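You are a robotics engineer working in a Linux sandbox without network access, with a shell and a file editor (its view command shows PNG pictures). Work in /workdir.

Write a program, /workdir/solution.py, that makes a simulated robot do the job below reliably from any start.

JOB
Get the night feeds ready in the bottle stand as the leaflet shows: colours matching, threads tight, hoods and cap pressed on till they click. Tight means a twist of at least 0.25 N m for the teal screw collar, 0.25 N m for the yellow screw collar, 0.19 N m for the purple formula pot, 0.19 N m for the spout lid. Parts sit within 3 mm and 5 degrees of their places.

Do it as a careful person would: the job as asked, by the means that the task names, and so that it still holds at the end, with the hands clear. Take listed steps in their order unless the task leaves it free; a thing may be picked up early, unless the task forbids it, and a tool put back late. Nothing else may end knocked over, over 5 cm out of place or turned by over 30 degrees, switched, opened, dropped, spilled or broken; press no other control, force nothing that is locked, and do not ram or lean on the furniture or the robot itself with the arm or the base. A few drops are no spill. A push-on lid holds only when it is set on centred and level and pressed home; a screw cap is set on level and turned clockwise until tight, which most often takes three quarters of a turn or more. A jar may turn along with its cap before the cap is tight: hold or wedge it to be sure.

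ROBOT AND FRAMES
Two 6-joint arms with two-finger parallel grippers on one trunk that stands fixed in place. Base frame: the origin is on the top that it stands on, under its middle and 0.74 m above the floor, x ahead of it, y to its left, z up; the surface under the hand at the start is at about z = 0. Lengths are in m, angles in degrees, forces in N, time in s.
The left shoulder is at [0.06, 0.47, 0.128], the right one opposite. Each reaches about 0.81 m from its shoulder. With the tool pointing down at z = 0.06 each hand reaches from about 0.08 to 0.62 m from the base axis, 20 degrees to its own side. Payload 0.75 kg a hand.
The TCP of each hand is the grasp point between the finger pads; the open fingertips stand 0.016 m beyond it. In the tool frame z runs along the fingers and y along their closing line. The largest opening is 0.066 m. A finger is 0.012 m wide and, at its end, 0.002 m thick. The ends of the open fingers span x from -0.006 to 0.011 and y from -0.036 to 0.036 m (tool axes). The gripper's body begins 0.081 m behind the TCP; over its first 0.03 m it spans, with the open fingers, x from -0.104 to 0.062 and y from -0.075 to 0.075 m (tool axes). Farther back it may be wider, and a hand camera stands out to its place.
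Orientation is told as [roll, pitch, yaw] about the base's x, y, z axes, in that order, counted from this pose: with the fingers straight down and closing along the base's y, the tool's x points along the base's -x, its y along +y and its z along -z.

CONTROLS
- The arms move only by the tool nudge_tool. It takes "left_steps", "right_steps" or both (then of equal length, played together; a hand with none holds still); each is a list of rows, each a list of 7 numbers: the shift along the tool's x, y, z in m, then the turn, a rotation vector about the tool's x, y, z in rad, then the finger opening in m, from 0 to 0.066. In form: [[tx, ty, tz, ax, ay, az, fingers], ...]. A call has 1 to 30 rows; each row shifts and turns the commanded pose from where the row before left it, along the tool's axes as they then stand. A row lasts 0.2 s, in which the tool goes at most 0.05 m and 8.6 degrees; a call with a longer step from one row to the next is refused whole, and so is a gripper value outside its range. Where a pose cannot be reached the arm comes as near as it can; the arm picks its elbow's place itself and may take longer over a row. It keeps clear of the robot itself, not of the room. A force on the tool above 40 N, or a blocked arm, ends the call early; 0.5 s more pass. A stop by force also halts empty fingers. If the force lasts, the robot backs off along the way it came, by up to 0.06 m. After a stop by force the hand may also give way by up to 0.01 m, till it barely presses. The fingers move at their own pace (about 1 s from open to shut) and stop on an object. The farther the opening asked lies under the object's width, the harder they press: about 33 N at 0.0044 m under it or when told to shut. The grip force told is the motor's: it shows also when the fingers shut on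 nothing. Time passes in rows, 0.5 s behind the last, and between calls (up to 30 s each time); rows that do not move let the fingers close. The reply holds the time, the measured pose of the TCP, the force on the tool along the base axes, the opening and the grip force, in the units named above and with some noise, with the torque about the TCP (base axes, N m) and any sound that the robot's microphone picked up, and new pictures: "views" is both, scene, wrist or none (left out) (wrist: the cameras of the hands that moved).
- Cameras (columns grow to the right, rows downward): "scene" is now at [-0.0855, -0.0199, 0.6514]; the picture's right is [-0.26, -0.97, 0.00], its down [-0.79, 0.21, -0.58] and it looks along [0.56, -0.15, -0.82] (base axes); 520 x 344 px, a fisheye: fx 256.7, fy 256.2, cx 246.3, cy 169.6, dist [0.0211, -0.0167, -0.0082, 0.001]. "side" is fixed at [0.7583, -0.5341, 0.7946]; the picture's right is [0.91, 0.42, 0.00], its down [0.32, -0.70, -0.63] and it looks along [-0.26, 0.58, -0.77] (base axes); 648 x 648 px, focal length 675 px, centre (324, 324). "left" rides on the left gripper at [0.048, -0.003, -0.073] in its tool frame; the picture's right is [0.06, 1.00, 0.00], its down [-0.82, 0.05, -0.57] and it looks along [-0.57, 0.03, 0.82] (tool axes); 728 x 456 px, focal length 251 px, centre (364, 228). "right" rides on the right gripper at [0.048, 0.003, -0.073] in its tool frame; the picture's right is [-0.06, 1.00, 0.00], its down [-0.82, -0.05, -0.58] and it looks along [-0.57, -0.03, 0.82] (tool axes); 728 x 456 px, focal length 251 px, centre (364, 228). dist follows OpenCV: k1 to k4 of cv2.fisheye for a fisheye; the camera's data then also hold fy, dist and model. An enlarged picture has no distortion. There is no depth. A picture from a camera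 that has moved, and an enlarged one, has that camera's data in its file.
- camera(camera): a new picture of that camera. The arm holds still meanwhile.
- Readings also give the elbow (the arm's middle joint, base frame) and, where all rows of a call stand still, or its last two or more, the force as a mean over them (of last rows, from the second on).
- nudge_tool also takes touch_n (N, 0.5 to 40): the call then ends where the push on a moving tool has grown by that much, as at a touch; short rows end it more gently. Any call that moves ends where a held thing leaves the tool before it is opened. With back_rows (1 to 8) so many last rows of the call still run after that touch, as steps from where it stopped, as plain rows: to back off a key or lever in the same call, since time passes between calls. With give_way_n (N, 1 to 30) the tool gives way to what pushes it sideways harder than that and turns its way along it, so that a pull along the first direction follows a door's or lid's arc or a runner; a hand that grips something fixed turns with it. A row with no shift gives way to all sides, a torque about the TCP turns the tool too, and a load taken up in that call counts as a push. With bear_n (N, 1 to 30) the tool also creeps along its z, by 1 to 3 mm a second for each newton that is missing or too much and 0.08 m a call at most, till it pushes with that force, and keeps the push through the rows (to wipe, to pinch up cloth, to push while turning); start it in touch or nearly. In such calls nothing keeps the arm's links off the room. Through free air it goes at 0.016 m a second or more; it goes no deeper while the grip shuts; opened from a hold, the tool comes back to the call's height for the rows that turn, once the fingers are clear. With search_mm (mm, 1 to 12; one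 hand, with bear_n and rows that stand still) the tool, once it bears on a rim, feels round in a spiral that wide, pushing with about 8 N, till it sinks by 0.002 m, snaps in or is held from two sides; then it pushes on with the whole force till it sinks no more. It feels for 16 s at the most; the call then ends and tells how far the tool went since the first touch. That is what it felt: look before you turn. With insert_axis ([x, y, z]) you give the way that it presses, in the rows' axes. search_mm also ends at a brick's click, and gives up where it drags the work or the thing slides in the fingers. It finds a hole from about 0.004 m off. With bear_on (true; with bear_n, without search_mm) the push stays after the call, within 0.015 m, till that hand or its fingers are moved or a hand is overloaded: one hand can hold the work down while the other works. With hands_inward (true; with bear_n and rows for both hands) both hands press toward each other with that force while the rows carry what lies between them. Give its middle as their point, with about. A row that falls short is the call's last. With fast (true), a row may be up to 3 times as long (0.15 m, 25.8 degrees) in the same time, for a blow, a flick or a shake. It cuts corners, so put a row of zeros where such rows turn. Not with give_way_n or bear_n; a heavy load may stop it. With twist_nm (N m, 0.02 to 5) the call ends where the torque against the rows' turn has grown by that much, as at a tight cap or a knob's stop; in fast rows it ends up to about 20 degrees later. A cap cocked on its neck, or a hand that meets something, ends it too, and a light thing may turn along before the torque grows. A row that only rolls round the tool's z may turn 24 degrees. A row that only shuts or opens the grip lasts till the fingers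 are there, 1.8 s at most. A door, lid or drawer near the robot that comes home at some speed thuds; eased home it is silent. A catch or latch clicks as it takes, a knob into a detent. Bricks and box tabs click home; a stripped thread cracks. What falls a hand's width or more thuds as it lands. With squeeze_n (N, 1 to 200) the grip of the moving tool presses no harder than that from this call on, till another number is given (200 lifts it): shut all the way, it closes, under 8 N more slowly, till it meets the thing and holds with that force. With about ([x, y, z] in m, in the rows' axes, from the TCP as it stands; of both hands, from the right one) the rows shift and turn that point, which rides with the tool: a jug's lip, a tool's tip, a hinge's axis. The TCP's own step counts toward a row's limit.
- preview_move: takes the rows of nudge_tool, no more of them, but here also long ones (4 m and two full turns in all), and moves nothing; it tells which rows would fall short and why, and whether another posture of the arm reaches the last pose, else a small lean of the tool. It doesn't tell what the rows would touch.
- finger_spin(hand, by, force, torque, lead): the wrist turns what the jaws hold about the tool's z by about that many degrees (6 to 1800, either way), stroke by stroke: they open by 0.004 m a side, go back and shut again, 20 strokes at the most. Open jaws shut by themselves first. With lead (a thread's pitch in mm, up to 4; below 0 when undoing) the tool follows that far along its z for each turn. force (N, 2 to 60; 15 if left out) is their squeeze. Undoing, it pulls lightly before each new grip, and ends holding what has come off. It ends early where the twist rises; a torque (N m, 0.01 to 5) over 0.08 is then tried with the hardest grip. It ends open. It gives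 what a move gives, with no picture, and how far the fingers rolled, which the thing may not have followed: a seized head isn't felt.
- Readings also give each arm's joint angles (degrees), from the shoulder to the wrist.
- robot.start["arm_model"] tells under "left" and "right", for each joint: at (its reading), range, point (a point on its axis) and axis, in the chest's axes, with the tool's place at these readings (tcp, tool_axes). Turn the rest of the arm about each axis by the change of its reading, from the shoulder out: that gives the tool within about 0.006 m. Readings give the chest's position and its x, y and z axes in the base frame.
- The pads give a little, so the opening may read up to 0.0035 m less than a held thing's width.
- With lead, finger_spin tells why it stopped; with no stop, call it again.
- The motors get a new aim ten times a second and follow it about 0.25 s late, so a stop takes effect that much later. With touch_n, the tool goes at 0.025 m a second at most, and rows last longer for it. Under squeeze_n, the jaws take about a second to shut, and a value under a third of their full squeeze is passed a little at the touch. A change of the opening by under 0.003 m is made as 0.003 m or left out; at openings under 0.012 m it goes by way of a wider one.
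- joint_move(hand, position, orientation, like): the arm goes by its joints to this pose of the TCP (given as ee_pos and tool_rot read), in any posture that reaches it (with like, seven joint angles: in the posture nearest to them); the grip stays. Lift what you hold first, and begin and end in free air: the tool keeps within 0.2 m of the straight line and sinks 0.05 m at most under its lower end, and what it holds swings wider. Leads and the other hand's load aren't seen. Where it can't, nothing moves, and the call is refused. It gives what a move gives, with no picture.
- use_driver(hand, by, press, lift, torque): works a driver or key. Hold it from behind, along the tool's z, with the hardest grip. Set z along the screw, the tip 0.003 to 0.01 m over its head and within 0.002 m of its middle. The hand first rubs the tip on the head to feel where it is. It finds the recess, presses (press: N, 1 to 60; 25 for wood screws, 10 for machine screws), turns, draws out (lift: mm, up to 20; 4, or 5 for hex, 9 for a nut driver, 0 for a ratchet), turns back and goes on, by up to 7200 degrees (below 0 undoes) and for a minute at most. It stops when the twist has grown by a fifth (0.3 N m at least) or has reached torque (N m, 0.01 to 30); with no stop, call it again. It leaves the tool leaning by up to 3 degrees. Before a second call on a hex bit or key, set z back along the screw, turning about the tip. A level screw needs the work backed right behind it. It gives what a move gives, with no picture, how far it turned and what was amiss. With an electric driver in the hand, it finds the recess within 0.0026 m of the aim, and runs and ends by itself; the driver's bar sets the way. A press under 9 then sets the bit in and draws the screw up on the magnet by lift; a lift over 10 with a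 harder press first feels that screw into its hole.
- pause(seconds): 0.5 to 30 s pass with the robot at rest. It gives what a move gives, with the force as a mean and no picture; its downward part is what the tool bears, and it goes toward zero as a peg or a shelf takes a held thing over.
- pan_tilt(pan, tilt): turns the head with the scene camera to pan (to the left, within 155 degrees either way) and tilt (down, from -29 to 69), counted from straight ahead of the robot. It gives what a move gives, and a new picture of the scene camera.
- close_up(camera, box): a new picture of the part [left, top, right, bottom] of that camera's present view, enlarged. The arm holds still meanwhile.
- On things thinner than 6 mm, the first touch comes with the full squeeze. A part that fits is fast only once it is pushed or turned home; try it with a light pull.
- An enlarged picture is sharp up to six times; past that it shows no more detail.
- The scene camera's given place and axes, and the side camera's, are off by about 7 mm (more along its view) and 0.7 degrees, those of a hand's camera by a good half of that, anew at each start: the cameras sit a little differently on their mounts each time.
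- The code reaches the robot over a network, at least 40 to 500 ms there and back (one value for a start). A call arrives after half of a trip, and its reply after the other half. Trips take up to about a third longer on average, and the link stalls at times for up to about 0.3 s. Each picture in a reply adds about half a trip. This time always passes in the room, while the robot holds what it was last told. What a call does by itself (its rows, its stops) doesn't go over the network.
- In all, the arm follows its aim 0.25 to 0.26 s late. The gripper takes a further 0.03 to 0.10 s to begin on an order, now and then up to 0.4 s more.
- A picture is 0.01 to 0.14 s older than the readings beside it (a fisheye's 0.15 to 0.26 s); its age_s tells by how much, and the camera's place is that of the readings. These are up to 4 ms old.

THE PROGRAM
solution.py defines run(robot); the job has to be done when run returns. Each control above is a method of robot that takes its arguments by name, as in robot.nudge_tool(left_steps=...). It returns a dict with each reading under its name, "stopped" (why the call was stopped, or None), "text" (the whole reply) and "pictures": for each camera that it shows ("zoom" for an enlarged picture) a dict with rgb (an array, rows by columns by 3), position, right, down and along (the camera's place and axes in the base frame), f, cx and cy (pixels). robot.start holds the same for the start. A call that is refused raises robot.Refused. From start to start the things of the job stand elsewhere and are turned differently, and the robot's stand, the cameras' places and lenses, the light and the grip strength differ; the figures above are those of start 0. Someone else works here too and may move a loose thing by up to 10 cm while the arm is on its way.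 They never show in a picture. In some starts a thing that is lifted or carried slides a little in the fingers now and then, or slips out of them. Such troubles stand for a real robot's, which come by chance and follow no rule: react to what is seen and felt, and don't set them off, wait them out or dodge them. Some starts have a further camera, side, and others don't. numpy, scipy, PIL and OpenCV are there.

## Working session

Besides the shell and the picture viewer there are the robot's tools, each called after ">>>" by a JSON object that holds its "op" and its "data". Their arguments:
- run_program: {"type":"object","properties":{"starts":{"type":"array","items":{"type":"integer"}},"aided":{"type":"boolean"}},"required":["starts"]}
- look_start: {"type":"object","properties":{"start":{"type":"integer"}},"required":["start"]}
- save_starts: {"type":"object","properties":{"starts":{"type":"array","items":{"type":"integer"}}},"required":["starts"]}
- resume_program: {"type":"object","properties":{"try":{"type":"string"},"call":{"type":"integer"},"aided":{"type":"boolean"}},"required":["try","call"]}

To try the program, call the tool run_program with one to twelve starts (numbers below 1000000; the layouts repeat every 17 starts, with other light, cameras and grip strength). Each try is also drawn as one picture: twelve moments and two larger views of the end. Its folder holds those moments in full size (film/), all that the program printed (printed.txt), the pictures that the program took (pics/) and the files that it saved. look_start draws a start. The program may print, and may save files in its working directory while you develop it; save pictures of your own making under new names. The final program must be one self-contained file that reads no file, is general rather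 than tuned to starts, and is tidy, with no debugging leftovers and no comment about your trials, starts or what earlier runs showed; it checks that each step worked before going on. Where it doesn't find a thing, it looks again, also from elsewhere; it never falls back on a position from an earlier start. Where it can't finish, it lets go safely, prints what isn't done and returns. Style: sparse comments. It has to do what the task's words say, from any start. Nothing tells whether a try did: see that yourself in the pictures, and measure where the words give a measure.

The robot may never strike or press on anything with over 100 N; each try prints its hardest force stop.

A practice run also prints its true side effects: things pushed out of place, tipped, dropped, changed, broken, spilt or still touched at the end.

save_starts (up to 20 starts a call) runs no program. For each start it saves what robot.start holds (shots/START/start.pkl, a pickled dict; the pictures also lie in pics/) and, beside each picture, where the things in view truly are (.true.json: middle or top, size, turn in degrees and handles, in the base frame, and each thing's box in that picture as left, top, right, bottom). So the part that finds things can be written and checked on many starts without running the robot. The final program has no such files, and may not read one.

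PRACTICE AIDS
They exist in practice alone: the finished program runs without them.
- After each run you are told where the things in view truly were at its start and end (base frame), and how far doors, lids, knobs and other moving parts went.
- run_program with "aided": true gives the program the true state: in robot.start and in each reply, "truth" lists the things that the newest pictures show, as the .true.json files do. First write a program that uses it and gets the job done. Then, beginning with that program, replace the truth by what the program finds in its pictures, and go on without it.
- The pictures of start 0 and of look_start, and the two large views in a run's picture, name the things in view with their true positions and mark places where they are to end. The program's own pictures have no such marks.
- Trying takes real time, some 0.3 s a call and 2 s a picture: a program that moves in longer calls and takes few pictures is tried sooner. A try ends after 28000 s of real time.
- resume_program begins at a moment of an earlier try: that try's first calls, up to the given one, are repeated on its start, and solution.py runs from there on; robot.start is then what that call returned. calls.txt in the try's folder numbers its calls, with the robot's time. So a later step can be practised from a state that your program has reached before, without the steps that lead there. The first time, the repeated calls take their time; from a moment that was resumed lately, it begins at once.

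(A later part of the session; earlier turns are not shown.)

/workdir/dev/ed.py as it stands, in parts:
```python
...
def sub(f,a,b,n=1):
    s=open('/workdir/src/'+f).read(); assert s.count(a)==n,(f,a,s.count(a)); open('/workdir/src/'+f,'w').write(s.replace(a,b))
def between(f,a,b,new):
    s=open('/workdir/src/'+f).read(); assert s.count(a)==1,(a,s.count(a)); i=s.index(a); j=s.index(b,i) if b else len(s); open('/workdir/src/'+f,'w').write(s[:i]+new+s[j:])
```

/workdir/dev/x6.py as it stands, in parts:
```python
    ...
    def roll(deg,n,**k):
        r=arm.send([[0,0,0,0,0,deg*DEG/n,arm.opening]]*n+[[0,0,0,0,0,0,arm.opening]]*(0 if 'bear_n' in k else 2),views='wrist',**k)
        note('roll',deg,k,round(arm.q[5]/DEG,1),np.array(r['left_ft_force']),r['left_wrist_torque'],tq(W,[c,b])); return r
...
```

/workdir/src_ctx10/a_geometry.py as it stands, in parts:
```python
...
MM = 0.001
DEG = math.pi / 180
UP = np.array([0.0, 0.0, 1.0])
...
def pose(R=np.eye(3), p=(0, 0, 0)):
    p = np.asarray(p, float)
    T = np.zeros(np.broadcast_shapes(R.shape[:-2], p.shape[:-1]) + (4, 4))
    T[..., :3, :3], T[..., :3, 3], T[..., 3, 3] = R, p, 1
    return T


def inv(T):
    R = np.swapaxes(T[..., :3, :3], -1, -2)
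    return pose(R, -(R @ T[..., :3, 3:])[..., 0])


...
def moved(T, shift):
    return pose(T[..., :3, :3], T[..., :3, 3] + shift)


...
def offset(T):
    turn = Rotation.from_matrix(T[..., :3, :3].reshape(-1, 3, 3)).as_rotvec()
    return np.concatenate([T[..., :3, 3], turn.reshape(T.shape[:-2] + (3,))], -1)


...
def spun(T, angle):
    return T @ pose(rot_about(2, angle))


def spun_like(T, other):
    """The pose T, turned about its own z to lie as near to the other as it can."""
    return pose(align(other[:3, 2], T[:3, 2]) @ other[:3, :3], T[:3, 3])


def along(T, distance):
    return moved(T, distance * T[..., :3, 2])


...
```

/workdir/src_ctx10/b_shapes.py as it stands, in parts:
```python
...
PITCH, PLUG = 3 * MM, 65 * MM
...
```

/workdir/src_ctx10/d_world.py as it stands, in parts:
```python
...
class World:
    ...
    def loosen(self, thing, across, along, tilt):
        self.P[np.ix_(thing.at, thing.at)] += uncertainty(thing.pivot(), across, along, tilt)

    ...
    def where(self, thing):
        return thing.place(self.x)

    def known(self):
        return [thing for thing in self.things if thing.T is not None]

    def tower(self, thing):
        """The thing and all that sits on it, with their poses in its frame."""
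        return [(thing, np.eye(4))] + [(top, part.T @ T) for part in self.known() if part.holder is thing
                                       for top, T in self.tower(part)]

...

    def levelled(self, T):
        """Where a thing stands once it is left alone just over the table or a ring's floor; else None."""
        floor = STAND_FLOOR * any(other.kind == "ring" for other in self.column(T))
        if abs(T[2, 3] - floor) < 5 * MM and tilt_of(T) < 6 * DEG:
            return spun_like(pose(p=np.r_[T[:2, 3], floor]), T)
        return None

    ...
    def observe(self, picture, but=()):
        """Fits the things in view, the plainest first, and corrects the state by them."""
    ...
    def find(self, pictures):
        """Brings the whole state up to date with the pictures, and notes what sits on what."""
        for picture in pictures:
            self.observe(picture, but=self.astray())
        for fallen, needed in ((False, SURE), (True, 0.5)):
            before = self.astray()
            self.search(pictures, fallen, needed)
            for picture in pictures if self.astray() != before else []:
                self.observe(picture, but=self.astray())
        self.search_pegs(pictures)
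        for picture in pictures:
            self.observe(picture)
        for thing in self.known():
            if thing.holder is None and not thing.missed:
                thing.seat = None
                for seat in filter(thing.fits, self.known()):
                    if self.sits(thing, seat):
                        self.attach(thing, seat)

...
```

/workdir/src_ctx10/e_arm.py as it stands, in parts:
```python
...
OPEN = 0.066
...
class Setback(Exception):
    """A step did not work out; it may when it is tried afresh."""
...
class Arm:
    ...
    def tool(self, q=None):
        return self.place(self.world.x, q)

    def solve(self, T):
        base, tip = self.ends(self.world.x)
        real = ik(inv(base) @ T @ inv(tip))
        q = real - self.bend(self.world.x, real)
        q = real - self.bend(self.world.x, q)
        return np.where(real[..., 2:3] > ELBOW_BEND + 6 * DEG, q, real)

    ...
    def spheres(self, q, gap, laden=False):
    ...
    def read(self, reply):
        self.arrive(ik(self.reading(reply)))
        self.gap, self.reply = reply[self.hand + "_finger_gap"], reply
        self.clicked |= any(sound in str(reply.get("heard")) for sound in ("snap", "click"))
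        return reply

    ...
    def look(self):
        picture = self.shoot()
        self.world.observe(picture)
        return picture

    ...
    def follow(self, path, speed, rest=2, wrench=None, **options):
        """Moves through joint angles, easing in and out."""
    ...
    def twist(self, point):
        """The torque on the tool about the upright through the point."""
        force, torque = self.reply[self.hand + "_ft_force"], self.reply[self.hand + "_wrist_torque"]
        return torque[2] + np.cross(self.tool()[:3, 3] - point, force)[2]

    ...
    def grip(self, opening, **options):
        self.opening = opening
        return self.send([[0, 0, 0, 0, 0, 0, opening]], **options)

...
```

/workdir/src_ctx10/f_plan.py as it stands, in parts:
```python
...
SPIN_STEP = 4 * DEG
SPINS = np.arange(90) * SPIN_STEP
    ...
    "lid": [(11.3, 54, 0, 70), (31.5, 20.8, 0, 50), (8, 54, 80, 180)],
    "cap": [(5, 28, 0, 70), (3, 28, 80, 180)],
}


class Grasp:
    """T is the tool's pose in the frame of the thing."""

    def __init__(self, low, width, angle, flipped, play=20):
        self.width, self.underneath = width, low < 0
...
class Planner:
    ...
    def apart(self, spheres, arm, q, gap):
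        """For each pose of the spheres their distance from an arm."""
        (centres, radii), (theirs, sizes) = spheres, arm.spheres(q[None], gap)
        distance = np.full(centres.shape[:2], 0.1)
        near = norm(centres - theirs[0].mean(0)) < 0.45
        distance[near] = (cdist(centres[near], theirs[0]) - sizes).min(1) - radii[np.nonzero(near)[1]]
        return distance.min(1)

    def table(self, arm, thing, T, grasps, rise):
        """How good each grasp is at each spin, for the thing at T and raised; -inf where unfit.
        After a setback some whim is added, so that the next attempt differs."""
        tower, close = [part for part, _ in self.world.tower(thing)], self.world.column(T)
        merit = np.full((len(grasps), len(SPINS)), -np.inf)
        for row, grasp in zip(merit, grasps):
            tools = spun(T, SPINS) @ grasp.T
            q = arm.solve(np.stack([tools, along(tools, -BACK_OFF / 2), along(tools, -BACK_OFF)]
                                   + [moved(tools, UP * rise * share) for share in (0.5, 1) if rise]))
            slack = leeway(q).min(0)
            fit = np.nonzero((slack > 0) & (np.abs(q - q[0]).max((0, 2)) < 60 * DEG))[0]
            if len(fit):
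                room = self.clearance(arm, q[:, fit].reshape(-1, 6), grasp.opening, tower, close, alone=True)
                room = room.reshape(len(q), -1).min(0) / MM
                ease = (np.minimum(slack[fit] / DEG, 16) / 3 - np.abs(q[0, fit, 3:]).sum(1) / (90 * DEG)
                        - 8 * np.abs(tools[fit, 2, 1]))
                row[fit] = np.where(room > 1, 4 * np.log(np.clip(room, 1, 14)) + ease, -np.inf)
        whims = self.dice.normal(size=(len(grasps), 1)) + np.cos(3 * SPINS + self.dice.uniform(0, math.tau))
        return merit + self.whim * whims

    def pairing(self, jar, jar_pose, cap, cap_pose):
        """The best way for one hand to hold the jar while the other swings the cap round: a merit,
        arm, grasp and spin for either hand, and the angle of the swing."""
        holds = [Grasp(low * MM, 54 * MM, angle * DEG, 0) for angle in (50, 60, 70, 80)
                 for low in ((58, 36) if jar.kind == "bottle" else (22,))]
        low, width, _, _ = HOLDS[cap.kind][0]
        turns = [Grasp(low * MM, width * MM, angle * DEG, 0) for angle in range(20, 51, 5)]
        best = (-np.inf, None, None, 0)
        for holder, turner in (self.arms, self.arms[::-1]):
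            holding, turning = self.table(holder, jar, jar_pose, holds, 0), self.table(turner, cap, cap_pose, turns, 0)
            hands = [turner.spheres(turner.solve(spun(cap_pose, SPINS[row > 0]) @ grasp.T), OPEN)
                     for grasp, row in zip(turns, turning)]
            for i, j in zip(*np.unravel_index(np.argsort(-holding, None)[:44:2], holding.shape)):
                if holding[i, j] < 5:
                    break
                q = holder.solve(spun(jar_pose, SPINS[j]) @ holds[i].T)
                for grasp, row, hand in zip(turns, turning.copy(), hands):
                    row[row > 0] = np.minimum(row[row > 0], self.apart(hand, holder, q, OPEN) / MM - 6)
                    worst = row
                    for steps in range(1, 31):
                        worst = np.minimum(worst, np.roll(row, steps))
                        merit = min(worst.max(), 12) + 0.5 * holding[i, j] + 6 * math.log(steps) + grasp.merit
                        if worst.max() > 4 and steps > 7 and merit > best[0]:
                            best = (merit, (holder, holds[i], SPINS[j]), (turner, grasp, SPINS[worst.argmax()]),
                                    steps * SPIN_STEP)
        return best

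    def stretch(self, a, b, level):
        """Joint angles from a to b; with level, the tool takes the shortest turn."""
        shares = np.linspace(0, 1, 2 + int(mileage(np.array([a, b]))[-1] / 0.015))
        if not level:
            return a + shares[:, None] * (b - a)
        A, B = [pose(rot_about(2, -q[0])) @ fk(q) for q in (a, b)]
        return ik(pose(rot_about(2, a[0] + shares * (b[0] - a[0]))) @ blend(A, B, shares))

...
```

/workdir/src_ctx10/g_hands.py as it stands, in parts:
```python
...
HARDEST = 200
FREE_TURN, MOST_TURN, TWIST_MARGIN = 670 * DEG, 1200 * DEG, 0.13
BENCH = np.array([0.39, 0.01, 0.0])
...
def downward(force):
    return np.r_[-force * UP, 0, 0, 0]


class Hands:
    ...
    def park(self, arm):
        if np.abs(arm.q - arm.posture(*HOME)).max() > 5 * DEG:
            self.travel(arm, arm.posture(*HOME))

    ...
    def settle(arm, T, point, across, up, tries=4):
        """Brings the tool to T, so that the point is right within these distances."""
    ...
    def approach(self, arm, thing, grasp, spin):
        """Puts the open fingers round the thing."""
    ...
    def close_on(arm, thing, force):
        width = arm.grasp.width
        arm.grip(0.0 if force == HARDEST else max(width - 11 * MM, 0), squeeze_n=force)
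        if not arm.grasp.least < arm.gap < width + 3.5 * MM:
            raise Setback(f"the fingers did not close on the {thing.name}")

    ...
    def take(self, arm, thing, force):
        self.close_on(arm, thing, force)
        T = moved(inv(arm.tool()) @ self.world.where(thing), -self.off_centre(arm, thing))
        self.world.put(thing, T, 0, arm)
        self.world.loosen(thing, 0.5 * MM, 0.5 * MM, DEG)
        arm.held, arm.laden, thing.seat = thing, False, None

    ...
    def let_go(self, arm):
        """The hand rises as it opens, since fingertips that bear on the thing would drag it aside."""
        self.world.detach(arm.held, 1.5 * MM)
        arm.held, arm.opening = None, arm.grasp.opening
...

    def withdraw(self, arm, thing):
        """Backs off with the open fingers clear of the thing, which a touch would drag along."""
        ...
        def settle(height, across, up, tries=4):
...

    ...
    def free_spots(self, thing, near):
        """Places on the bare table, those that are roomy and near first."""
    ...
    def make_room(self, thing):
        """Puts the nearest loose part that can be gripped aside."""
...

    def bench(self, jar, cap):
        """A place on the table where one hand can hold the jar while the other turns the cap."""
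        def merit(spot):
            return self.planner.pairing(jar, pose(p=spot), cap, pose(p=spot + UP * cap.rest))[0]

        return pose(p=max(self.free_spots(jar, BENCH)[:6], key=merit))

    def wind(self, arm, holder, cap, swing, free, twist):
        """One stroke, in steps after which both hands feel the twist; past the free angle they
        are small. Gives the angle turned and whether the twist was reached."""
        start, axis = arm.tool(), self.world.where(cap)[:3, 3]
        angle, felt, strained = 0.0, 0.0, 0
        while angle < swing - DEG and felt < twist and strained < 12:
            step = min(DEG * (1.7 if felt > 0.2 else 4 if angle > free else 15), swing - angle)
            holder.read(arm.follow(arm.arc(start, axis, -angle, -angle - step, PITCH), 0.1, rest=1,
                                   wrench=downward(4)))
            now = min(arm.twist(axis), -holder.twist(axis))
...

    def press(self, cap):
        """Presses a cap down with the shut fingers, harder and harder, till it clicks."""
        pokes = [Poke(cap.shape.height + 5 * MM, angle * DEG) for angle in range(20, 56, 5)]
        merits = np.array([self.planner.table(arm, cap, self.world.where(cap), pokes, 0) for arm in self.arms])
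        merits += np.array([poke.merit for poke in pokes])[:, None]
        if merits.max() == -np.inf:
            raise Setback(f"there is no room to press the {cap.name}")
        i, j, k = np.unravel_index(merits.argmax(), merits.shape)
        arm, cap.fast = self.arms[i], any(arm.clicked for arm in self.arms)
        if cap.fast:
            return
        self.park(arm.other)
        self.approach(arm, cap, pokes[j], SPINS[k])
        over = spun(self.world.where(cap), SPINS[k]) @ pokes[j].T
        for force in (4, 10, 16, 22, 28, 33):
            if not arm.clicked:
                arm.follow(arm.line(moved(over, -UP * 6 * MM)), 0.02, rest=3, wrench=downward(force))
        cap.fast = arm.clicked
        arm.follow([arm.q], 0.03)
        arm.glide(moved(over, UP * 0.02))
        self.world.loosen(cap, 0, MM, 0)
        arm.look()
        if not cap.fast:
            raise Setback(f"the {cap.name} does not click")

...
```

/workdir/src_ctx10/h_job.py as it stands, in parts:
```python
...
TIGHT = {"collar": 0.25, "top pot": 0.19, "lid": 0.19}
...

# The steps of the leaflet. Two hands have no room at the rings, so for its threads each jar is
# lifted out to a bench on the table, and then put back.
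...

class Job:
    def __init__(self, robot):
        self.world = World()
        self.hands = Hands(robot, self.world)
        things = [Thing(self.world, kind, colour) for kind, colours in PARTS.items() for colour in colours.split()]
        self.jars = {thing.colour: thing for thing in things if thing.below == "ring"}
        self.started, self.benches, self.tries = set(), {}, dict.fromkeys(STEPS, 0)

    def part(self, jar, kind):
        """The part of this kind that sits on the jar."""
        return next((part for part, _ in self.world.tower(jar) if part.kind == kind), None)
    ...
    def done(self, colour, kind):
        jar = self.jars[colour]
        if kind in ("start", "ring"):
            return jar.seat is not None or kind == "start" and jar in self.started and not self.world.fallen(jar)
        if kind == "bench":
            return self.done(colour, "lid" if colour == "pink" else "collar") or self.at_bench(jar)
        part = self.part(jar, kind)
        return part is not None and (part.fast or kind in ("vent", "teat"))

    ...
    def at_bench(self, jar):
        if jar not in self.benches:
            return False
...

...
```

```bash
cd /workdir/dev && python - <<'E'
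import glob,re
out={}
for f in sorted(glob.glob('/workdir/runs/0[34][0-9]_start*/notes.txt')):
    cur=None
    for l in open(f):
        w=l.split()
        if len(w)<3: continue
        if w[2]=='SCREW': cur=[w[4],[]]; out.setdefault(w[4],[]).append(cur[1])
        elif w[2] in('PLAN','PRESS'): cur=None
        elif cur and w[2]=='grip' and w[3]=='0.0': cur[1].append(0)
        elif cur and w[2]=='stroke' and cur[1]: cur[1][-1]-=int(w[3])
for k,v in out.items(): print(k,sorted(x[-1] for x in v if len(x)>3)); print('  total',sorted(sum(x) for x in v if len(x)>3)[::6])
E
grep -n "SCREW" ../runs/040_start114/notes.txt | head -1; awk '/SCREW yellow/{f=1} f&&/PLAN/{exit} f' ../runs/040_start114/notes.txt | grep -v trim | tail -32 | cut -c13-120; sed -n 95,168p ../src/a_geometry.py
```

```text
collar [2, 2, 2, 2, 2, 2, 2, 2, 2, 2, 2, 2, 2, 2, 2, 2, 2, 2, 2, 2, 2, 2, 2, 2, 2, 2, 2, 2, 2, 2, 2, 2, 2, 2, 3, 3, 3, 3, 3, 3, 3, 3, 3, 3, 3, 3, 3, 3, 3, 3, 3, 4, 4, 5, 6, 6, 6, 6, 7, 7, 8, 8, 8, 9, 10, 10, 11, 12, 12, 13, 15, 16, 16]
  total [721, 724, 726, 728, 730, 731, 733, 735, 736, 738, 739, 745, 759]
top [2, 2, 2, 2, 2, 2, 2, 2, 2, 2, 2, 2, 2, 2, 2, 2, 2, 3, 3, 3, 3, 3, 3, 3, 3, 3, 3, 4, 4, 5, 6, 6, 7, 8, 8, 8, 9, 12, 14, 14, 17]
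  total [708, 714, 716, 721, 723, 728, 732]
lid [1, 2, 2, 2, 2, 2, 2, 2, 2, 2, 2, 2, 2, 2, 2, 2, 2, 2, 2, 2, 2, 2, 2, 2, 2, 2, 2, 2, 2, 3, 3, 3, 3, 3, 3, 3, 3, 3, 3, 5, 6]
  total [701, 719, 721, 722, 722, 726, 728]
222: 275  547.6 SCREW yellow collar 37.0 [('right', 80, 108), ('left', 35, 0)] 120
  stroke -15 off [0.4 1.2 0.1] f [6.0 -11.1 2.8] 0.18 -0.07 0.0532
  stroke -15 off [0.1 0.8 -0.1] f [6.4 -12.0 1.9] 0.12 0.01 0.0532
  stroke -15 off [0.8 0.2 -0.2] f [3.7 -8.2 0.5] 0.12 0.04 0.0532
  stroke -16 off [0.9 -0.2 -0.4] f [-7.3 7.3 5.4] 0.15 0.01 0.0532
  stroke -3 off [0.2 0.0 -0.0] f [-6.6 6.3 4.8] 0.13 -0.02 0.0532
  stroke -4 off [0.0 0.2 -0.0] f [-5.9 4.4 4.1] 0.15 -0.03 0.0532
  stroke -4 off [-0.1 0.4 0.1] f [-5.1 3.5 3.7] 0.21 0.01 0.0532
  stroke -4 off [0.1 0.3 0.0] f [-6.4 5.0 4.1] 0.23 -0.01 0.0532
  stroke -4 off [0.3 -0.4 0.2] f [-7.6 7.3 5.3] 0.17 -0.04 0.0532
  stroke -4 off [0.3 -0.1 -0.0] f [-7.7 5.7 5.1] 0.18 0.03 0.0532
  stroke -4 off [0.2 -0.1 -0.0] f [-6.3 5.2 4.6] 0.21 0.03 0.0532
  stroke -4 off [0.2 -0.0 -0.1] f [-3.9 3.2 6.9] 0.19 0.05 0.0532
  stroke -4 off [0.4 -0.3 -0.1] f [-7.5 6.3 6.2] 0.22 0.08 0.0532
  stroke -4 off [0.7 -0.3 -0.2] f [-8.9 6.6 4.1] 0.31 -0.01 0.0532
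  stroke -4 off [0.2 -0.1 0.1] f [-9.4 5.7 5.0] 0.36 -0.07 0.0532
  grip 0.066 {} 0.0661 0.1
  look collar s0.70/170 t1.0 [378.5 -3.6 97.8] | bottle s0.78/79 t1.0 [379.3 -3.9 50.5] 
  grip 0.0 {'squeeze_n': 200} 0.0532 27.6
  stroke -2 off [0.2 1.5 0.1] f [4.9 -11.9 5.4] 0.56 -0.34 0.0532
  stroke -2 off [-0.2 0.5 0.0] f [6.2 -11.0 4.2] 0.63 -0.58 0.0532
  grip 0.066 {} 0.0661 0.3
  look collar s0.68/164 t1.0 [377.8 -2.6 97.9] | bottle s0.79/72 t1.0 [378.6 -2.9 50.6] 
  grip 0.0 {'squeeze_n': 200} 0.0536 27.6
  stroke -2 off [0.4 1.1 0.0] f [5.4 -12.7 4.9] 0.68 -0.39 0.0532
  grip 0.066 {} 0.0661 0.1
  look collar s0.68/159 t1.1 [377.4 -2.1 98.1] | bottle s0.80/70 t1.1 [378.1 -2.5 50.8] 
  glide 60.0 left [2.1 -1.1 2.2] f [0.3 0.8 -5.5]
  look collar s0.76/105 t1.2 [377.5 -2.0 98.3] | bottle s0.78/87 t1.2 [378.3 -2.6 50.9] 
  look collar s0.79/87 t0.1 [379.5 -3.6 97.4] | bottle s0.84/222 t0.0 [379.5 -3.6 50.1] 
  glide 60.0 left [0.3 0.9 1.6] f [8.7 5.6 -5.7]
  look collar s0.86/69 t0.1 [379.4 -3.7 97.5] | bottle s0.83/152 t0.0 [379.3 -3.7 50.2] 
SNAP yellow-ring-0

def along(T, distance):
    return moved(T, distance * T[..., :3, 2])


def tilt_of(T):
    return np.arccos(np.clip(T[..., 2, 2], -1, 1))


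def lean(azimuth, tilt):
    """Tool axes with the fingers tilted from straight down toward the azimuth, camera below."""
    return rot_about(2, azimuth) @ rot_about(1, -np.asarray(tilt)) @ R_DOWN


# ---------------------------------------------------------------- kinematics

UPPER_ARM, FOREARM, HAND, ELBOW_BEND = 0.30585, 0.30, 0.1997, math.atan2(0.05955, 0.3)
JOINT_LOW = DEG * np.array([-120, -90, 24, -115, 12, -168])
JOINT_HIGH = DEG * np.array([120, 66, 165, 115, 120, 168])
MIRROR = {"left": np.array([-1, 1, 1, -1, 1, -1]), "right": np.ones(6)}


def chain(q):
    """Elbow, wrist, the six joint axes and the tool pose, from the shoulder."""
    frames = [rot_about(2, q[..., 0])]
    for j, axis in enumerate((1, 1, 2, 1, 2), 1):
        frames.append(frames[-1] @ rot_about(axis, q[..., j]))
    elbow = frames[1] @ (UPPER_ARM * np.array([math.sin(ELBOW_BEND), 0, math.cos(ELBOW_BEND)]))
    wrist = elbow + FOREARM * frames[2][..., 2]
    axes = np.stack([F[..., axis] for F, axis in zip(frames, (2, 1, 1, 2, 1, 2))], -2)
    return elbow, wrist, axes, pose(frames[5], wrist + HAND * frames[5][..., 2])


def fk(q):
    return chain(q)[3]


def ik(T):
    """Joint angles with the elbow up; a pose out of reach gets a straight elbow."""
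    x, y, z = np.moveaxis(T[..., :3, 3] - HAND * T[..., :3, 2], -1, 0)
    cosine = (x * x + y * y + z * z - UPPER_ARM ** 2 - FOREARM ** 2) / (2 * UPPER_ARM * FOREARM)
    fold = np.arccos(np.clip(cosine, -1, 1))
    q0 = np.arctan2(y, x)
    rise = np.arctan2(FOREARM * np.sin(fold), UPPER_ARM + FOREARM * np.cos(fold))
    q1 = np.arctan2(np.hypot(x, y), z) - rise - ELBOW_BEND
    q2 = fold + ELBOW_BEND
    M = rot_about(1, -q1 - q2) @ rot_about(2, -q0) @ T[..., :3, :3]
    return np.stack([q0, q1, q2, np.arctan2(M[..., 1, 2], M[..., 0, 2]), tilt_of(M),
                     np.arctan2(M[..., 2, 1], -M[..., 2, 0])], -1)


def leeway(q):
    return np.minimum(q - JOINT_LOW, JOINT_HIGH - q).min(-1)


def mileage(path):
    """Distance gone at each point of a path of joint angles, with turns counted as well."""
    shifts = norm(np.diff(fk(path)[:, :3, 3], axis=0))
    return np.r_[0, np.cumsum(np.maximum(shifts, 0.2 * np.abs(np.diff(path, axis=0)).max(1)))]


def jacobian(q):
    elbow, wrist, axes, T = chain(q)
    pivots = np.array([np.zeros(3), np.zeros(3), elbow, wrist, wrist, wrist])
    return np.vstack([np.cross(axes, T[:3, 3] - pivots).T, axes.T])


def droop(q):
    """How far gravity turns each soft joint past its aim."""
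    elbow, wrist, axes, T = chain(q)
    out = np.stack([np.cos(q[..., 0]), np.sin(q[..., 0]), 0 * q[..., 0]], -1)
    re, rw, rt = [(p * out).sum(-1) for p in (elbow, wrist, T[..., :3, 3])]
    roll, pitch = [(axes[..., j, :] * np.cross(UP, T[..., :3, 3] - wrist)).sum(-1) for j in (3, 4)]
    return DEG * np.stack([0 * re, re + 1.25 * rw + 0.75 * rt, 1.45 * (rt - re), 2 * roll, 1.4 * pitch, 0 * re], -1)
```

```bash
cd /workdir/runs && for d in 01[0-9]_start* 02[0-2]_start*; do [ -f $d/notes.txt ] && echo -n "$d:$(grep -c stroke $d/notes.txt) "; done; echo; cat ../dev/x4.py ../dev/x5.py | cut -c1-220 | head -60
```

```text
011_start15:0 011_start32:0 012_start15:0 013_start15:0 014_start15:0 014_start32:0 015_start15:0 016_start15:0 017_start15:0 018_start15:0 019_start15:0 020_start15:0 021_start0:0 022_start0:9 022_start15:7 
def lagw(arm):
    lag=ik(arm.aim)-arm.q+droop(arm.q); return f"lag{lag/DEG} f{np.array(arm.reply.get(arm.hand+'_mean force',arm.reply[arm.hand+'_ft_force']))} m{arm.reply[arm.hand+'_wrist_torque']}"
def arc(arm,axis,angle,drop=0):
    n=int(abs(angle)/(3*DEG))+1; s=np.arange(1,n+1)/n
    return arm.solve(moved(pose(rot_about(2,s*angle)),axis-UP*drop*s[:,None])@moved(arm.tool(),-axis))
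def span(H,arm,axis,sign,close):
    q=arc(arm,axis,sign*120*DEG); ok=(leeway(q)>0)&(H.planner.clearance(arm,q,OPEN,but=close)>4*MM)
    return sign*120*DEG*np.argmin(np.r_[ok,False])/len(q)
def main(robot):
    H,D,arm,g=restore(); W=H.world; c=D['teal collar']; b=D['teal bottle']; FOCUS[:]=[c,b]; stack=[c,b,D['vent'][0],D['teat'][0]]
    for i,F in enumerate([4,4,4,4,4,4,15,15]):
        axis=W.where(b)[:3,3]; w=np.r_[0,0,-F,0,0,0]
        arm.follow([arm.q],.03,wrench=w); note('press',F,lagw(arm))
        a=span(H,arm,axis,-1,stack)
        for k in range(2):
            arm.follow(arc(arm,axis,a/2),.06,wrench=w); note('turn',round(a/2/DEG),lagw(arm))
        W.loosen(c,.5*MM,.5*MM,DEG); W.loosen(b,.5*MM,0,DEG); arm.look()
        arm.follow([arm.q],.03)
        H.let_go(arm,g); a=span(H,arm,axis,1,stack); arm.follow(arc(arm,axis,a),.1); arm.look()
        T=spun_like(W.where(c),arm.tool()@inv(g.T))@g.T; H.settle(arm,T,arm.tool()[:3,3],1.5*MM,1.5*MM)
        H.close_on(arm,c,g.width,33); H.take(arm,c); snap(f's{i}',(H,D,arm,g))
def lagw(arm):
    lag=ik(arm.aim)-arm.q+droop(arm.q); return f"lag{lag/DEG} f{np.array(arm.reply.get(arm.hand+'_mean force',arm.reply[arm.hand+'_ft_force']))} m{arm.reply[arm.hand+'_wrist_torque']}"
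def arc(arm,axis,angle,drop=0):
    n=int(abs(angle)/(3*DEG))+1; s=np.arange(1,n+1)/n
    return arm.solve(moved(pose(rot_about(2,s*angle)),axis-UP*drop*s[:,None])@moved(arm.tool(),-axis))
def sweep(H,arm,thing,g,stack):
    spins=np.arange(72)*5*DEG; q=arm.solve(spun(H.world.where(thing),spins)@g.T)
    ok=(leeway(q)>4*DEG)&(np.abs(q-np.roll(q,1,0)).max(1)<25*DEG)
    ok[ok]=H.planner.clearance(arm,q[ok],OPEN,but=[thing],close=stack)>4*MM
    runs=[(np.argmin(np.r_[np.roll(ok,-i),False]),i) for i in range(72)]
    n,i=max(runs); return (n-1)*5*DEG,spins[i]+(n-1)*5*DEG
def tq(W,things):
    return ' | '.join(f"{[round(v*1000) for v in x['centre']]} T{x['tilt']} y{x['yaw']:.0f}" for x in [true_of(W,t)[1] for t in things]+[x for x in REC.truth if x['name']=='bottle stand'] if x)
def main(robot):
    H,D,arm,g=restore(); W=H.world; c=D['teal collar']; b=D['teal bottle']; FOCUS[:]=[c,b]; stack=[b,D['vent'][0],D['teat'][0]]
    H.let_go(arm,g); c.seat=b; H.withdraw(arm); H.park(arm)
    opts=[(sweep(H,a,c,g,stack),a,g) for a in H.arms for g in GRASPS['collar'] if g.seats and g.T[2,0]<=1e-6]
    note([(a.hand[0],round(g.angle/DEG),round(s[0]/DEG)) for s,a,g in opts])
    (span,hi),arm,g=max(opts,key=lambda o:min(o[0][0],100*DEG)-o[2].angle)
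    span=min(span,100*DEG); note('chosen',arm.hand,g.angle/DEG,span/DEG)
    H.approach(arm,c,g,hi); snap('r',(H,D,arm,g,span))
    for i,F in enumerate([8,8,8,8,15,25]):
        H.close_on(arm,c,g.width,33); T0=W.where(c); axis=T0[:3,3]; start=arm.tool(); H.take(arm,c)
        w=np.r_[0,0,-F,0,0,0]
        arm.follow([arm.q],.03,wrench=w); note('press',F,lagw(arm))
        for k in range(3):
            T=moved(pose(rot_about(2,-span*(k+np.arange(1,11)/10)/3)),axis)@moved(start,-axis)
            r=arm.follow(arm.solve(T),.06,wrench=w,twist_nm=.3,views='wrist'); note('turn',round(offset(arm.tool()@inv(start))[5]/DEG),lagw(arm),tq(W,[c,b]))
            if r['stopped']: break
        if r['stopped']: arm.jump(arm.q)
        else: arm.follow([arm.q],.03)
        arm.grip(OPEN); arm.held=None; W.put(c,T0,uncertainty(c.shape,1*MM,1*MM,DEG))
        back=-offset(arm.tool()@inv(start))[5]
        T=moved(pose(rot_about(2,-back*np.arange(20)[::-1]/20)),axis)@moved(start,-axis)
        arm.follow(arm.solve(T),.1); arm.look()
        H.settle(arm,spun_like(W.where(c),start@inv(g.T))@g.T,arm.tool()[:3,3],1.5*MM,1.5*MM); snap(f'r{i}',(H,D,arm,g,span))
```

```bash
cd /workdir/runs && for d in 01[5-9]_start15 020_start15; do n=$(grep -c " turn " $d/notes.txt); echo "$d $n"; done; grep -h " turn \| press " 016_start15/notes.txt 017_start15/notes.txt 018_start15/notes.txt | grep "y-\?[0-9]\|press" | sed -E 's/lag\[[^]]*\]//; s/^ *[0-9]+ +[0-9.]+ //' | cut -c1-170 | head -40
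```

```text
015_start15 16
016_start15 18
017_start15 0
018_start15 0
019_start15 14
020_start15 0
press 8  f[-2.2 0.9 9.8] m[0.33, 0.28, -0.07]
turn -27  f[10.6 7.6 6.9] m[0.07, 0.12, 0.18] [528, -30, 114] T2 y18 | [529, -28, 63] T2 y74 | [529, 58, 18] T0 y90
turn -57  f[9.9 7.5 6.1] m[-0.11, -0.01, 0.04] [527, -31, 113] T3 y-12 | [528, -29, 63] T3 y72 | [529, 58, 18] T0 y90
turn -87  f[-3.7 -8.3 8.0] m[-0.15, -0.26, 0.1] [527, -31, 113] T3 y-41 | [528, -29, 63] T3 y69 | [528, 58, 18] T0 y90
press 8  f[1.9 3.0 9.9] m[0.11, 0.44, 0.01]
turn -27  f[9.1 6.3 6.7] m[-0.11, 0.13, 0.07] [527, -31, 113] T3 y-67 | [528, -29, 63] T3 y69 | [528, 58, 18] T0 y90
turn -57  f[3.9 0.9 3.9] m[0.16, -0.29, 0.12] [526, -32, 113] T3 y-96 | [528, -29, 63] T3 y67 | [528, 58, 18] T0 y90
turn -87  f[-2.5 -7.6 9.2] m[-0.3, -0.12, 0.13] [529, -31, 112] T2 y-126 | [529, -29, 63] T2 y63 | [528, 58, 18] T0 y90
press 8  f[-13.7 -7.2 4.9] m[0.29, 0.38, 0.0]
turn -27  f[10.2 7.5 6.7] m[-0.04, 0.2, 0.11] [528, -30, 112] T2 y-152 | [529, -29, 63] T2 y63 | [528, 58, 18] T0 y90
turn -57  f[5.8 3.1 3.4] m[0.14, -0.34, 0.15] [527, -32, 112] T3 y177 | [528, -30, 63] T3 y62 | [528, 58, 18] T0 y90
turn -86  f[-3.6 -10.3 8.4] m[-0.24, -0.13, 0.2] [529, -31, 112] T2 y148 | [529, -29, 63] T2 y60 | [528, 58, 18] T0 y90
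press 8  f[-2.1 0.5 12.6] m[0.4, 0.26, -0.04]
turn -27  f[9.3 6.7 7.1] m[-0.13, 0.14, 0.17] [528, -31, 112] T2 y121 | [529, -29, 63] T2 y59 | [528, 58, 18] T0 y90
turn -57  f[7.0 3.7 5.3] m[-0.04, -0.19, 0.1] [528, -32, 111] T2 y91 | [528, -30, 63] T2 y59 | [528, 58, 18] T0 y90
turn -87  f[-4.1 -10.2 9.7] m[-0.27, -0.15, 0.15] [530, -31, 111] T3 y61 | [530, -29, 63] T3 y55 | [528, 58, 18] T0 y90
press 15  f[-10.5 -4.3 14.1] m[0.15, 0.13, 0.01]
turn -27  f[11.9 10.2 13.6] m[-0.17, 0.01, 0.18] [529, -32, 111] T2 y38 | [529, -30, 63] T2 y61 | [528, 58, 18] T0 y90
turn -57  f[-1.2 -5.0 12.5] m[0.16, -0.11, 0.14] [526, -29, 110] T1 y7 | [527, -29, 62] T1 y59 | [528, 58, 18] T0 y90
turn -87  f[-1.1 -9.8 16.2] m[-0.5, 0.01, 0.21] [526, -29, 110] T1 y-22 | [526, -28, 62] T1 y60 | [528, 58, 18] T0 y90
press 25  f[-6.7 1.3 21.0] m[0.54, 0.07, 0.13]
turn -26  f[15.5 14.5 24.2] m[-0.2, -0.06, 0.21] [528, -33, 110] T3 y-45 | [528, -30, 63] T3 y63 | [528, 58, 18] T0 y90
turn -58  f[-2.2 -8.7 22.2] m[0.1, -0.33, 0.26] [523, -38, 111] T7 y-61 | [525, -33, 64] T7 y56 | [529, 57, 18] T0 y89
turn -88  f[-3.8 -19.0 25.1] m[-0.07, 0.04, 0.39] [514, -36, 112] T10 y-69 | [521, -32, 65] T10 y49 | [529, 57, 18] T0 y89
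```

```bash
cd /workdir/dev && python - <<'E'
from ed import *
between('f_plan.py',"    def pairing(self, jar, jar_pose, cap, cap_pose):","    def stretch(self",'''    def screw_holds(self, arm, thing, T):
        """Holds for turning a thing at T or keeping it still, each with its row of merits."""
        lows, width, least, most = SCREW_HOLDS[thing.kind]
        grasps = [Grasp(low * MM, width * MM, angle * DEG, 0) for low in lows for angle in range(least, most + 1, 5)
                  if angle < 70 and thing.below != "ring" or angle % 10 == 0]
        return list(zip(grasps, self.table(arm, thing, T, grasps, 0, least=6)))

    @staticmethod
    def best_swing(arm, thing, grasp, row, most):
        """A merit, and the best stroke of up to this angle through a row of merits."""
        best, worst, way = (-np.inf, None), row, int(np.sign(most))
        for steps in range(1, round(abs(most) / SPIN_STEP) + 1):
            worst = np.minimum(worst, np.roll(row, -way * steps))
            merit = min(worst.max(), 12) + 6 * math.log(steps) + grasp.merit
            if worst.max() > 4 and steps > 5 and merit > best[0]:
                best = merit, Stroke(arm, thing, grasp, SPINS[worst.argmax()], way * steps * SPIN_STEP)
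        return best

    def solo(self, cap):
        """The best stroke for one hand alone, or None."""
        return max((self.best_swing(arm, cap, *hold, -LONG_STROKE) for arm in self.arms
                    for hold in self.screw_holds(arm, cap, self.world.where(cap))), key=lambda best: best[0])[1]

    def pairing(self, jar, T, cap):
        """A merit, a hold for one hand and a stroke for the other, with the jar at T. Once the
        cap is run down short strokes do, and the jar may as well be turned under the cap."""
        poses, swing = {jar: T, cap: along(T, cap.rest)}, SHORT_STROKE if cap.fast else LONG_STROKE
        poses.update((part, T @ U) for part, U in self.world.tower(jar))
        roles, best = [(jar, cap, -swing)] + [(cap, jar, swing)] * cap.fast, (-np.inf, None, None)
        for (holder, turner), (held, turned, most) in itertools.product((self.arms, self.arms[::-1]), roles):
            turns = [(grasp, row, turner.spheres(turner.solve(spun(poses[turned], SPINS[row > 0]) @ grasp.T), OPEN))
                     for grasp, row in self.screw_holds(turner, turned, poses[turned]) if row.max() > 4]
            holds = [(merit, grasp, spin) for grasp, row in self.screw_holds(holder, held, poses[held])
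                     for merit, spin in zip(row, SPINS) if merit > 5]
            holds.sort(key=lambda hold: -hold[0])
            for ease, hold, spin in holds[::2] if cap.fast else holds[:44:2]:
                q = holder.solve(spun(poses[held], spin) @ hold.T)
                for grasp, row, hand in turns:
                    row = row.copy()
                    row[row > 0] = np.minimum(row[row > 0], self.apart(hand, holder, q, OPEN) / MM - 6)
                    merit, stroke = self.best_swing(turner, turned, grasp, row, most)
                    if merit + 0.5 * ease > best[0]:
                        best = merit + 0.5 * ease, Stroke(holder, held, hold, spin, 0.0), stroke
        return best

''')
sub('f_plan.py','''    def table(self, arm, thing, T, grasps, rise):
        """How good each grasp is at each spin, for the thing at T and raised; -inf where unfit.
        After a setback some whim is added, so that the next attempt differs."""''','''    def table(self, arm, thing, T, grasps, rise, least=1):
        """How good each grasp is at each spin, for the thing at T and raised; -inf without the least
        room (mm). After a setback some whim is added, so that the next attempt differs."""''')
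sub('f_plan.py',"np.where(room > 1, 4","np.where(room > least, 4")
sub('f_plan.py','''    "cap": [(5, 28, 0, 70), (3, 28, 80, 180)],
}
''','''    "cap": [(5, 28, 0, 70), (3, 28, 80, 180)],
}
SCREW_HOLDS = {"bottle": ((58, 36, 28), 54, 50, 80), "collar": ((3,), 55.4, 20, 70), "base pot": ((22,), 54, 50, 80),
               "top pot": ((34,), 54, 20, 50), "lid": ((11.3,), 54, 20, 50)}
LONG_STROKE, SHORT_STROKE = 120 * DEG, 32 * DEG

Stroke = namedtuple("Stroke", "arm thing grasp spin swing")
''')
between('g_hands.py',"    def bench(self, jar, cap):","    def press(self, cap):",'''    def bench(self, jar, cap):
        """A place on the table where one hand can hold the jar while the other turns the cap."""
        spots = [pose(p=spot) for spot in self.free_spots(jar, BENCH)[:6]]
        return max(spots, key=lambda T: self.planner.pairing(jar, T, cap)[0])

    def grips(self, stroke):
        """Grips the thing for one stroke after another, each time from the same side."""
        arm, thing, grasp, spin, _ = stroke
        heading = spun_like(pose(), spun(self.world.where(thing), spin))
        self.approach(arm, thing, grasp, spin)
        while True:
            self.close_on(arm, thing, HARDEST)
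            higher = yield
            start, axis = moved(heading, self.world.where(thing)[:3, 3]) @ grasp.T, self.world.where(thing)[:3, 3]

''')
E
head -20 ../src/a_geometry.py; grep -n "\.fast" ../src/*.py | cut -c1-170
```

```text
"""Assembles the night feed set in the bottle stand, in the order of the leaflet."""
import itertools
import math
from contextlib import suppress
from types import SimpleNamespace

import cv2
import numpy as np
from scipy.sparse.csgraph import dijkstra
from scipy.spatial.distance import cdist
from scipy.spatial.transform import Rotation

# ---------------------------------------------------------------- geometry

MM = 0.001
DEG = math.pi / 180
UP = np.array([0.0, 0.0, 1.0])
R_DOWN = np.diag([-1.0, 1.0, -1.0])


../src/d_world.py:36:        self.seen, self.score, self.turned, self.missed, self.fast = 0.0, 0.0, 0.0, False, False
../src/d_world.py:324:            parts = [(GLASS, A)] + [(part, A @ T) for part, T in self.tower(bottle) if part.fast]
../src/d_world.py:345:        return [thing for thing in self.things if thing.kind != "peg" and not thing.fast
../src/f_plan.py:60:            if part is thing or part.fast and part.kind in ("collar", "top pot", "lid"):
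../src/f_plan.py:146:        poses, swing = {jar: T, cap: along(T, cap.rest)}, SHORT_STROKE if cap.fast else LONG_STROKE
../src/f_plan.py:148:        roles, best = [(jar, cap, -swing)] + [(cap, jar, swing)] * cap.fast, (-np.inf, None, None)
../src/f_plan.py:155:            for ease, hold, spin in holds[::2] if cap.fast else holds[:44:2]:
../src/g_hands.py:345:        arm, cap.fast = self.arms[i], any(arm.clicked for arm in self.arms)
../src/g_hands.py:346:        if cap.fast:
../src/g_hands.py:354:        cap.fast = arm.clicked
../src/g_hands.py:359:        if not cap.fast:
../src/h_job.py:46:        return part is not None and (part.fast or kind in ("vent", "teat"))
../src/h_job.py:95:            if top.missed and not top.fast:
```

```bash
cd /workdir/dev && python - <<'E'
from ed import *
sub('a_geometry.py',"from contextlib import suppress\n","from collections import namedtuple\nfrom contextlib import suppress\n")
sub('d_world.py',"        self.seen, self.score, self.turned, self.missed, self.fast = 0.0, 0.0, 0.0, False, False\n",
    "        self.seen = self.score = self.turned = 0.0\n        self.missed = self.fast = self.tight = False\n")
sub('d_world.py',"""            self.observe(picture)
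        for thing in self.known():
            if thing.holder is None and not thing.missed:""","""            self.observe(picture)
        self.note_seats()

    def note_seats(self):
        for thing in self.known():
            if thing.holder is None and not thing.missed:""")
sub('d_world.py','"""Brings the whole state up to date with the pictures, and notes what sits on what."""','"""Brings the whole state up to date with the pictures."""')
sub('g_hands.py',"FREE_TURN, MOST_TURN, TWIST_MARGIN = 670 * DEG, 1200 * DEG, 0.13","FREE_TURN, FULL_TURN, MOST_TURN, TWIST_MARGIN = 670 * DEG, 740 * DEG, 1200 * DEG, 0.13")
between('g_hands.py',"    def grips(self, stroke):","    def press(self, cap):",'''    def end_stroke(self, arm, cap, start):
        """Opens the fingers and notes how far the cap has been turned since the tool was at start."""
        arm.follow([arm.q], 0.03)
        turned = abs(offset(arm.tool() @ inv(start))[5])
        arm.other.read(arm.grip(OPEN))
        cap.turned += turned
        cap.T = pose(p=UP * max(cap.T[2, 3] - PITCH * turned / math.tau, cap.home))
        self.world.loosen(cap, 0, 0.7 * MM, 0)
        return turned

    def swing_back(self, stroke, turned, higher=0.0):
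        arm, thing, grasp, spin, swing = stroke

        def target():
            T = spun(self.world.where(thing), spin)
            return spun_like(pose(p=T[:3, 3] + UP * higher), T) @ grasp.T

        axis = self.world.where(thing)[:3, 3]
        arm.other.read(arm.follow(arm.arc(target(), axis, math.copysign(turned, swing), 0), 0.14))
        arm.look()
        self.settle(arm, target(), arm.tool()[:3, 3], 1.8 * MM, 1.4 * MM, 3)

    def run_down(self, cap, jar):
        """One hand turns the cap down its thread, pressing a little so that the jar does not follow."""
        world, stroke = self.world, self.planner.solo(cap)
        if stroke is None:
            return
        arm, _, grasp, spin, swing = stroke
        self.park(arm.other)
        self.approach(arm, cap, grasp, spin)
        while True:
            self.close_on(arm, cap, HARDEST)
            start, angle = arm.tool(), np.clip(cap.turned - FULL_TURN - 10 * DEG, swing, -10 * DEG)
            arm.follow(arm.arc(start, world.where(cap)[:3, 3], 0, angle, PITCH), 0.08, rest=1, wrench=downward(7))
            turned = self.end_stroke(arm, cap, start)
            world.loosen(jar, 0.7 * MM, 0, 0.1 * DEG)
            if cap.turned > FULL_TURN:
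                break
            self.swing_back(stroke, turned)
        self.withdraw(arm, cap)
        if cap.T[2, 3] < cap.home + 2.5 * MM:
            world.fasten(jar)
        else:
            cap.turned = math.tau * max(cap.rest - cap.T[2, 3], 0) / PITCH

    def wind(self, stroke, free, twist):
        """One stroke, in steps after which both hands feel the twist; past the free angle they
        are small. Tells whether the twist was reached."""
        arm, way, swing = stroke.arm, np.sign(stroke.swing), abs(stroke.swing)
        start, axis = arm.tool(), self.world.where(stroke.thing)[:3, 3]
        angle, felt, strained = 0.0, 0.0, 0
        while angle < swing - DEG and felt < twist and strained < 12:
            step = min(DEG * (1.7 if felt > 0.2 else 4 if angle > free else 15), swing - angle)
            arc = arm.arc(start, axis, way * angle, way * (angle + step), PITCH * (way < 0))
            arm.other.read(arm.follow(arc, 0.1, rest=1, wrench=downward(4)))
            now = min(-way * arm.twist(axis), way * arm.other.twist(axis))
            angle, felt, strained = angle + step, max(felt, now), strained + (now > 0.2)
        return felt >= twist

    def screw(self, cap, jar, tight):
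        """One hand holds and the other turns, stroke by stroke, till it stalls. A rubbing
        finger feels the same, so it has to stall again at once under a fresh grip."""
        world, stalls = self.world, 0
        _, hold, stroke = self.planner.pairing(jar, world.where(jar), cap)
        if hold is None:
            self.make_room(jar)
            raise Setback(f"there is no room to turn the {cap.name}")
        holder, arm = hold.arm, stroke.arm
        self.park(arm)
        self.approach(*hold[:4])
        self.take(holder, jar, HARDEST)
        holder.follow([holder.q], 0.03, wrench=downward(3))
        holder.look()
        self.approach(*stroke[:4])
        cap.turned %= MOST_TURN
        while True:
            self.close_on(arm, stroke.thing, HARDEST)
            start = arm.tool()
            stalled = self.wind(stroke, -1 if stalls else FREE_TURN - cap.turned, tight + TWIST_MARGIN)
            turned = self.end_stroke(arm, cap, start)
            stalls = stalled * (1 + stalls * (turned < 25 * DEG))
            if stalls == 2 or cap.turned > MOST_TURN:
                break
            self.swing_back(stroke, turned, stalls * 1.5 * MM)
        self.withdraw(arm, stroke.thing)
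        self.let_go(holder)
        self.withdraw(holder, hold.thing)
        world.note_seats()
        if stalls < 2 or cap.T[2, 3] > cap.home + 2 * MM:
            raise Setback(f"the {cap.name} does not screw home")
        world.fasten(jar)
        cap.tight = True

''')
sub('d_world.py','''    def levelled(self, T):''','''    def fasten(self, jar):
        for part, _ in self.tower(jar)[1:]:
            part.fast = True

    def levelled(self, T):''')
between('h_job.py',"# The steps of the leaflet.","\n\nclass Job",'''# The steps of the leaflet. Where two hands have no room at a ring, the jar is lifted out to a
# bench on the table for its threads, and then put back.
STEPS = [("teal", "start"), ("yellow", "start"), ("teal", "vent"), ("yellow", "vent"),
         ("teal", "teat"), ("yellow", "teat"), ("yellow", "collar"), ("yellow", "ring"),
         ("teal", "collar"), ("teal", "ring"), ("teal", "hood"), ("yellow", "hood"),
         ("pink", "start"), ("pink", "top pot"), ("pink", "lid"), ("pink", "ring"), ("pink", "cap")]
''')
sub('h_job.py','''        if kind == "bench":
            return self.done(colour, "lid" if colour == "pink" else "collar") or self.at_bench(jar)
        part = self.part(jar, kind)
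        return part is not None and (part.fast or kind in ("vent", "teat"))''','''        part = self.part(jar, kind)
        return part is not None and (part.tight if kind in TIGHT else part.fast or kind in ("vent", "teat"))''')
E
sed -n 48,112p ../src/h_job.py >/dev/null
```

```text
(no output)
```

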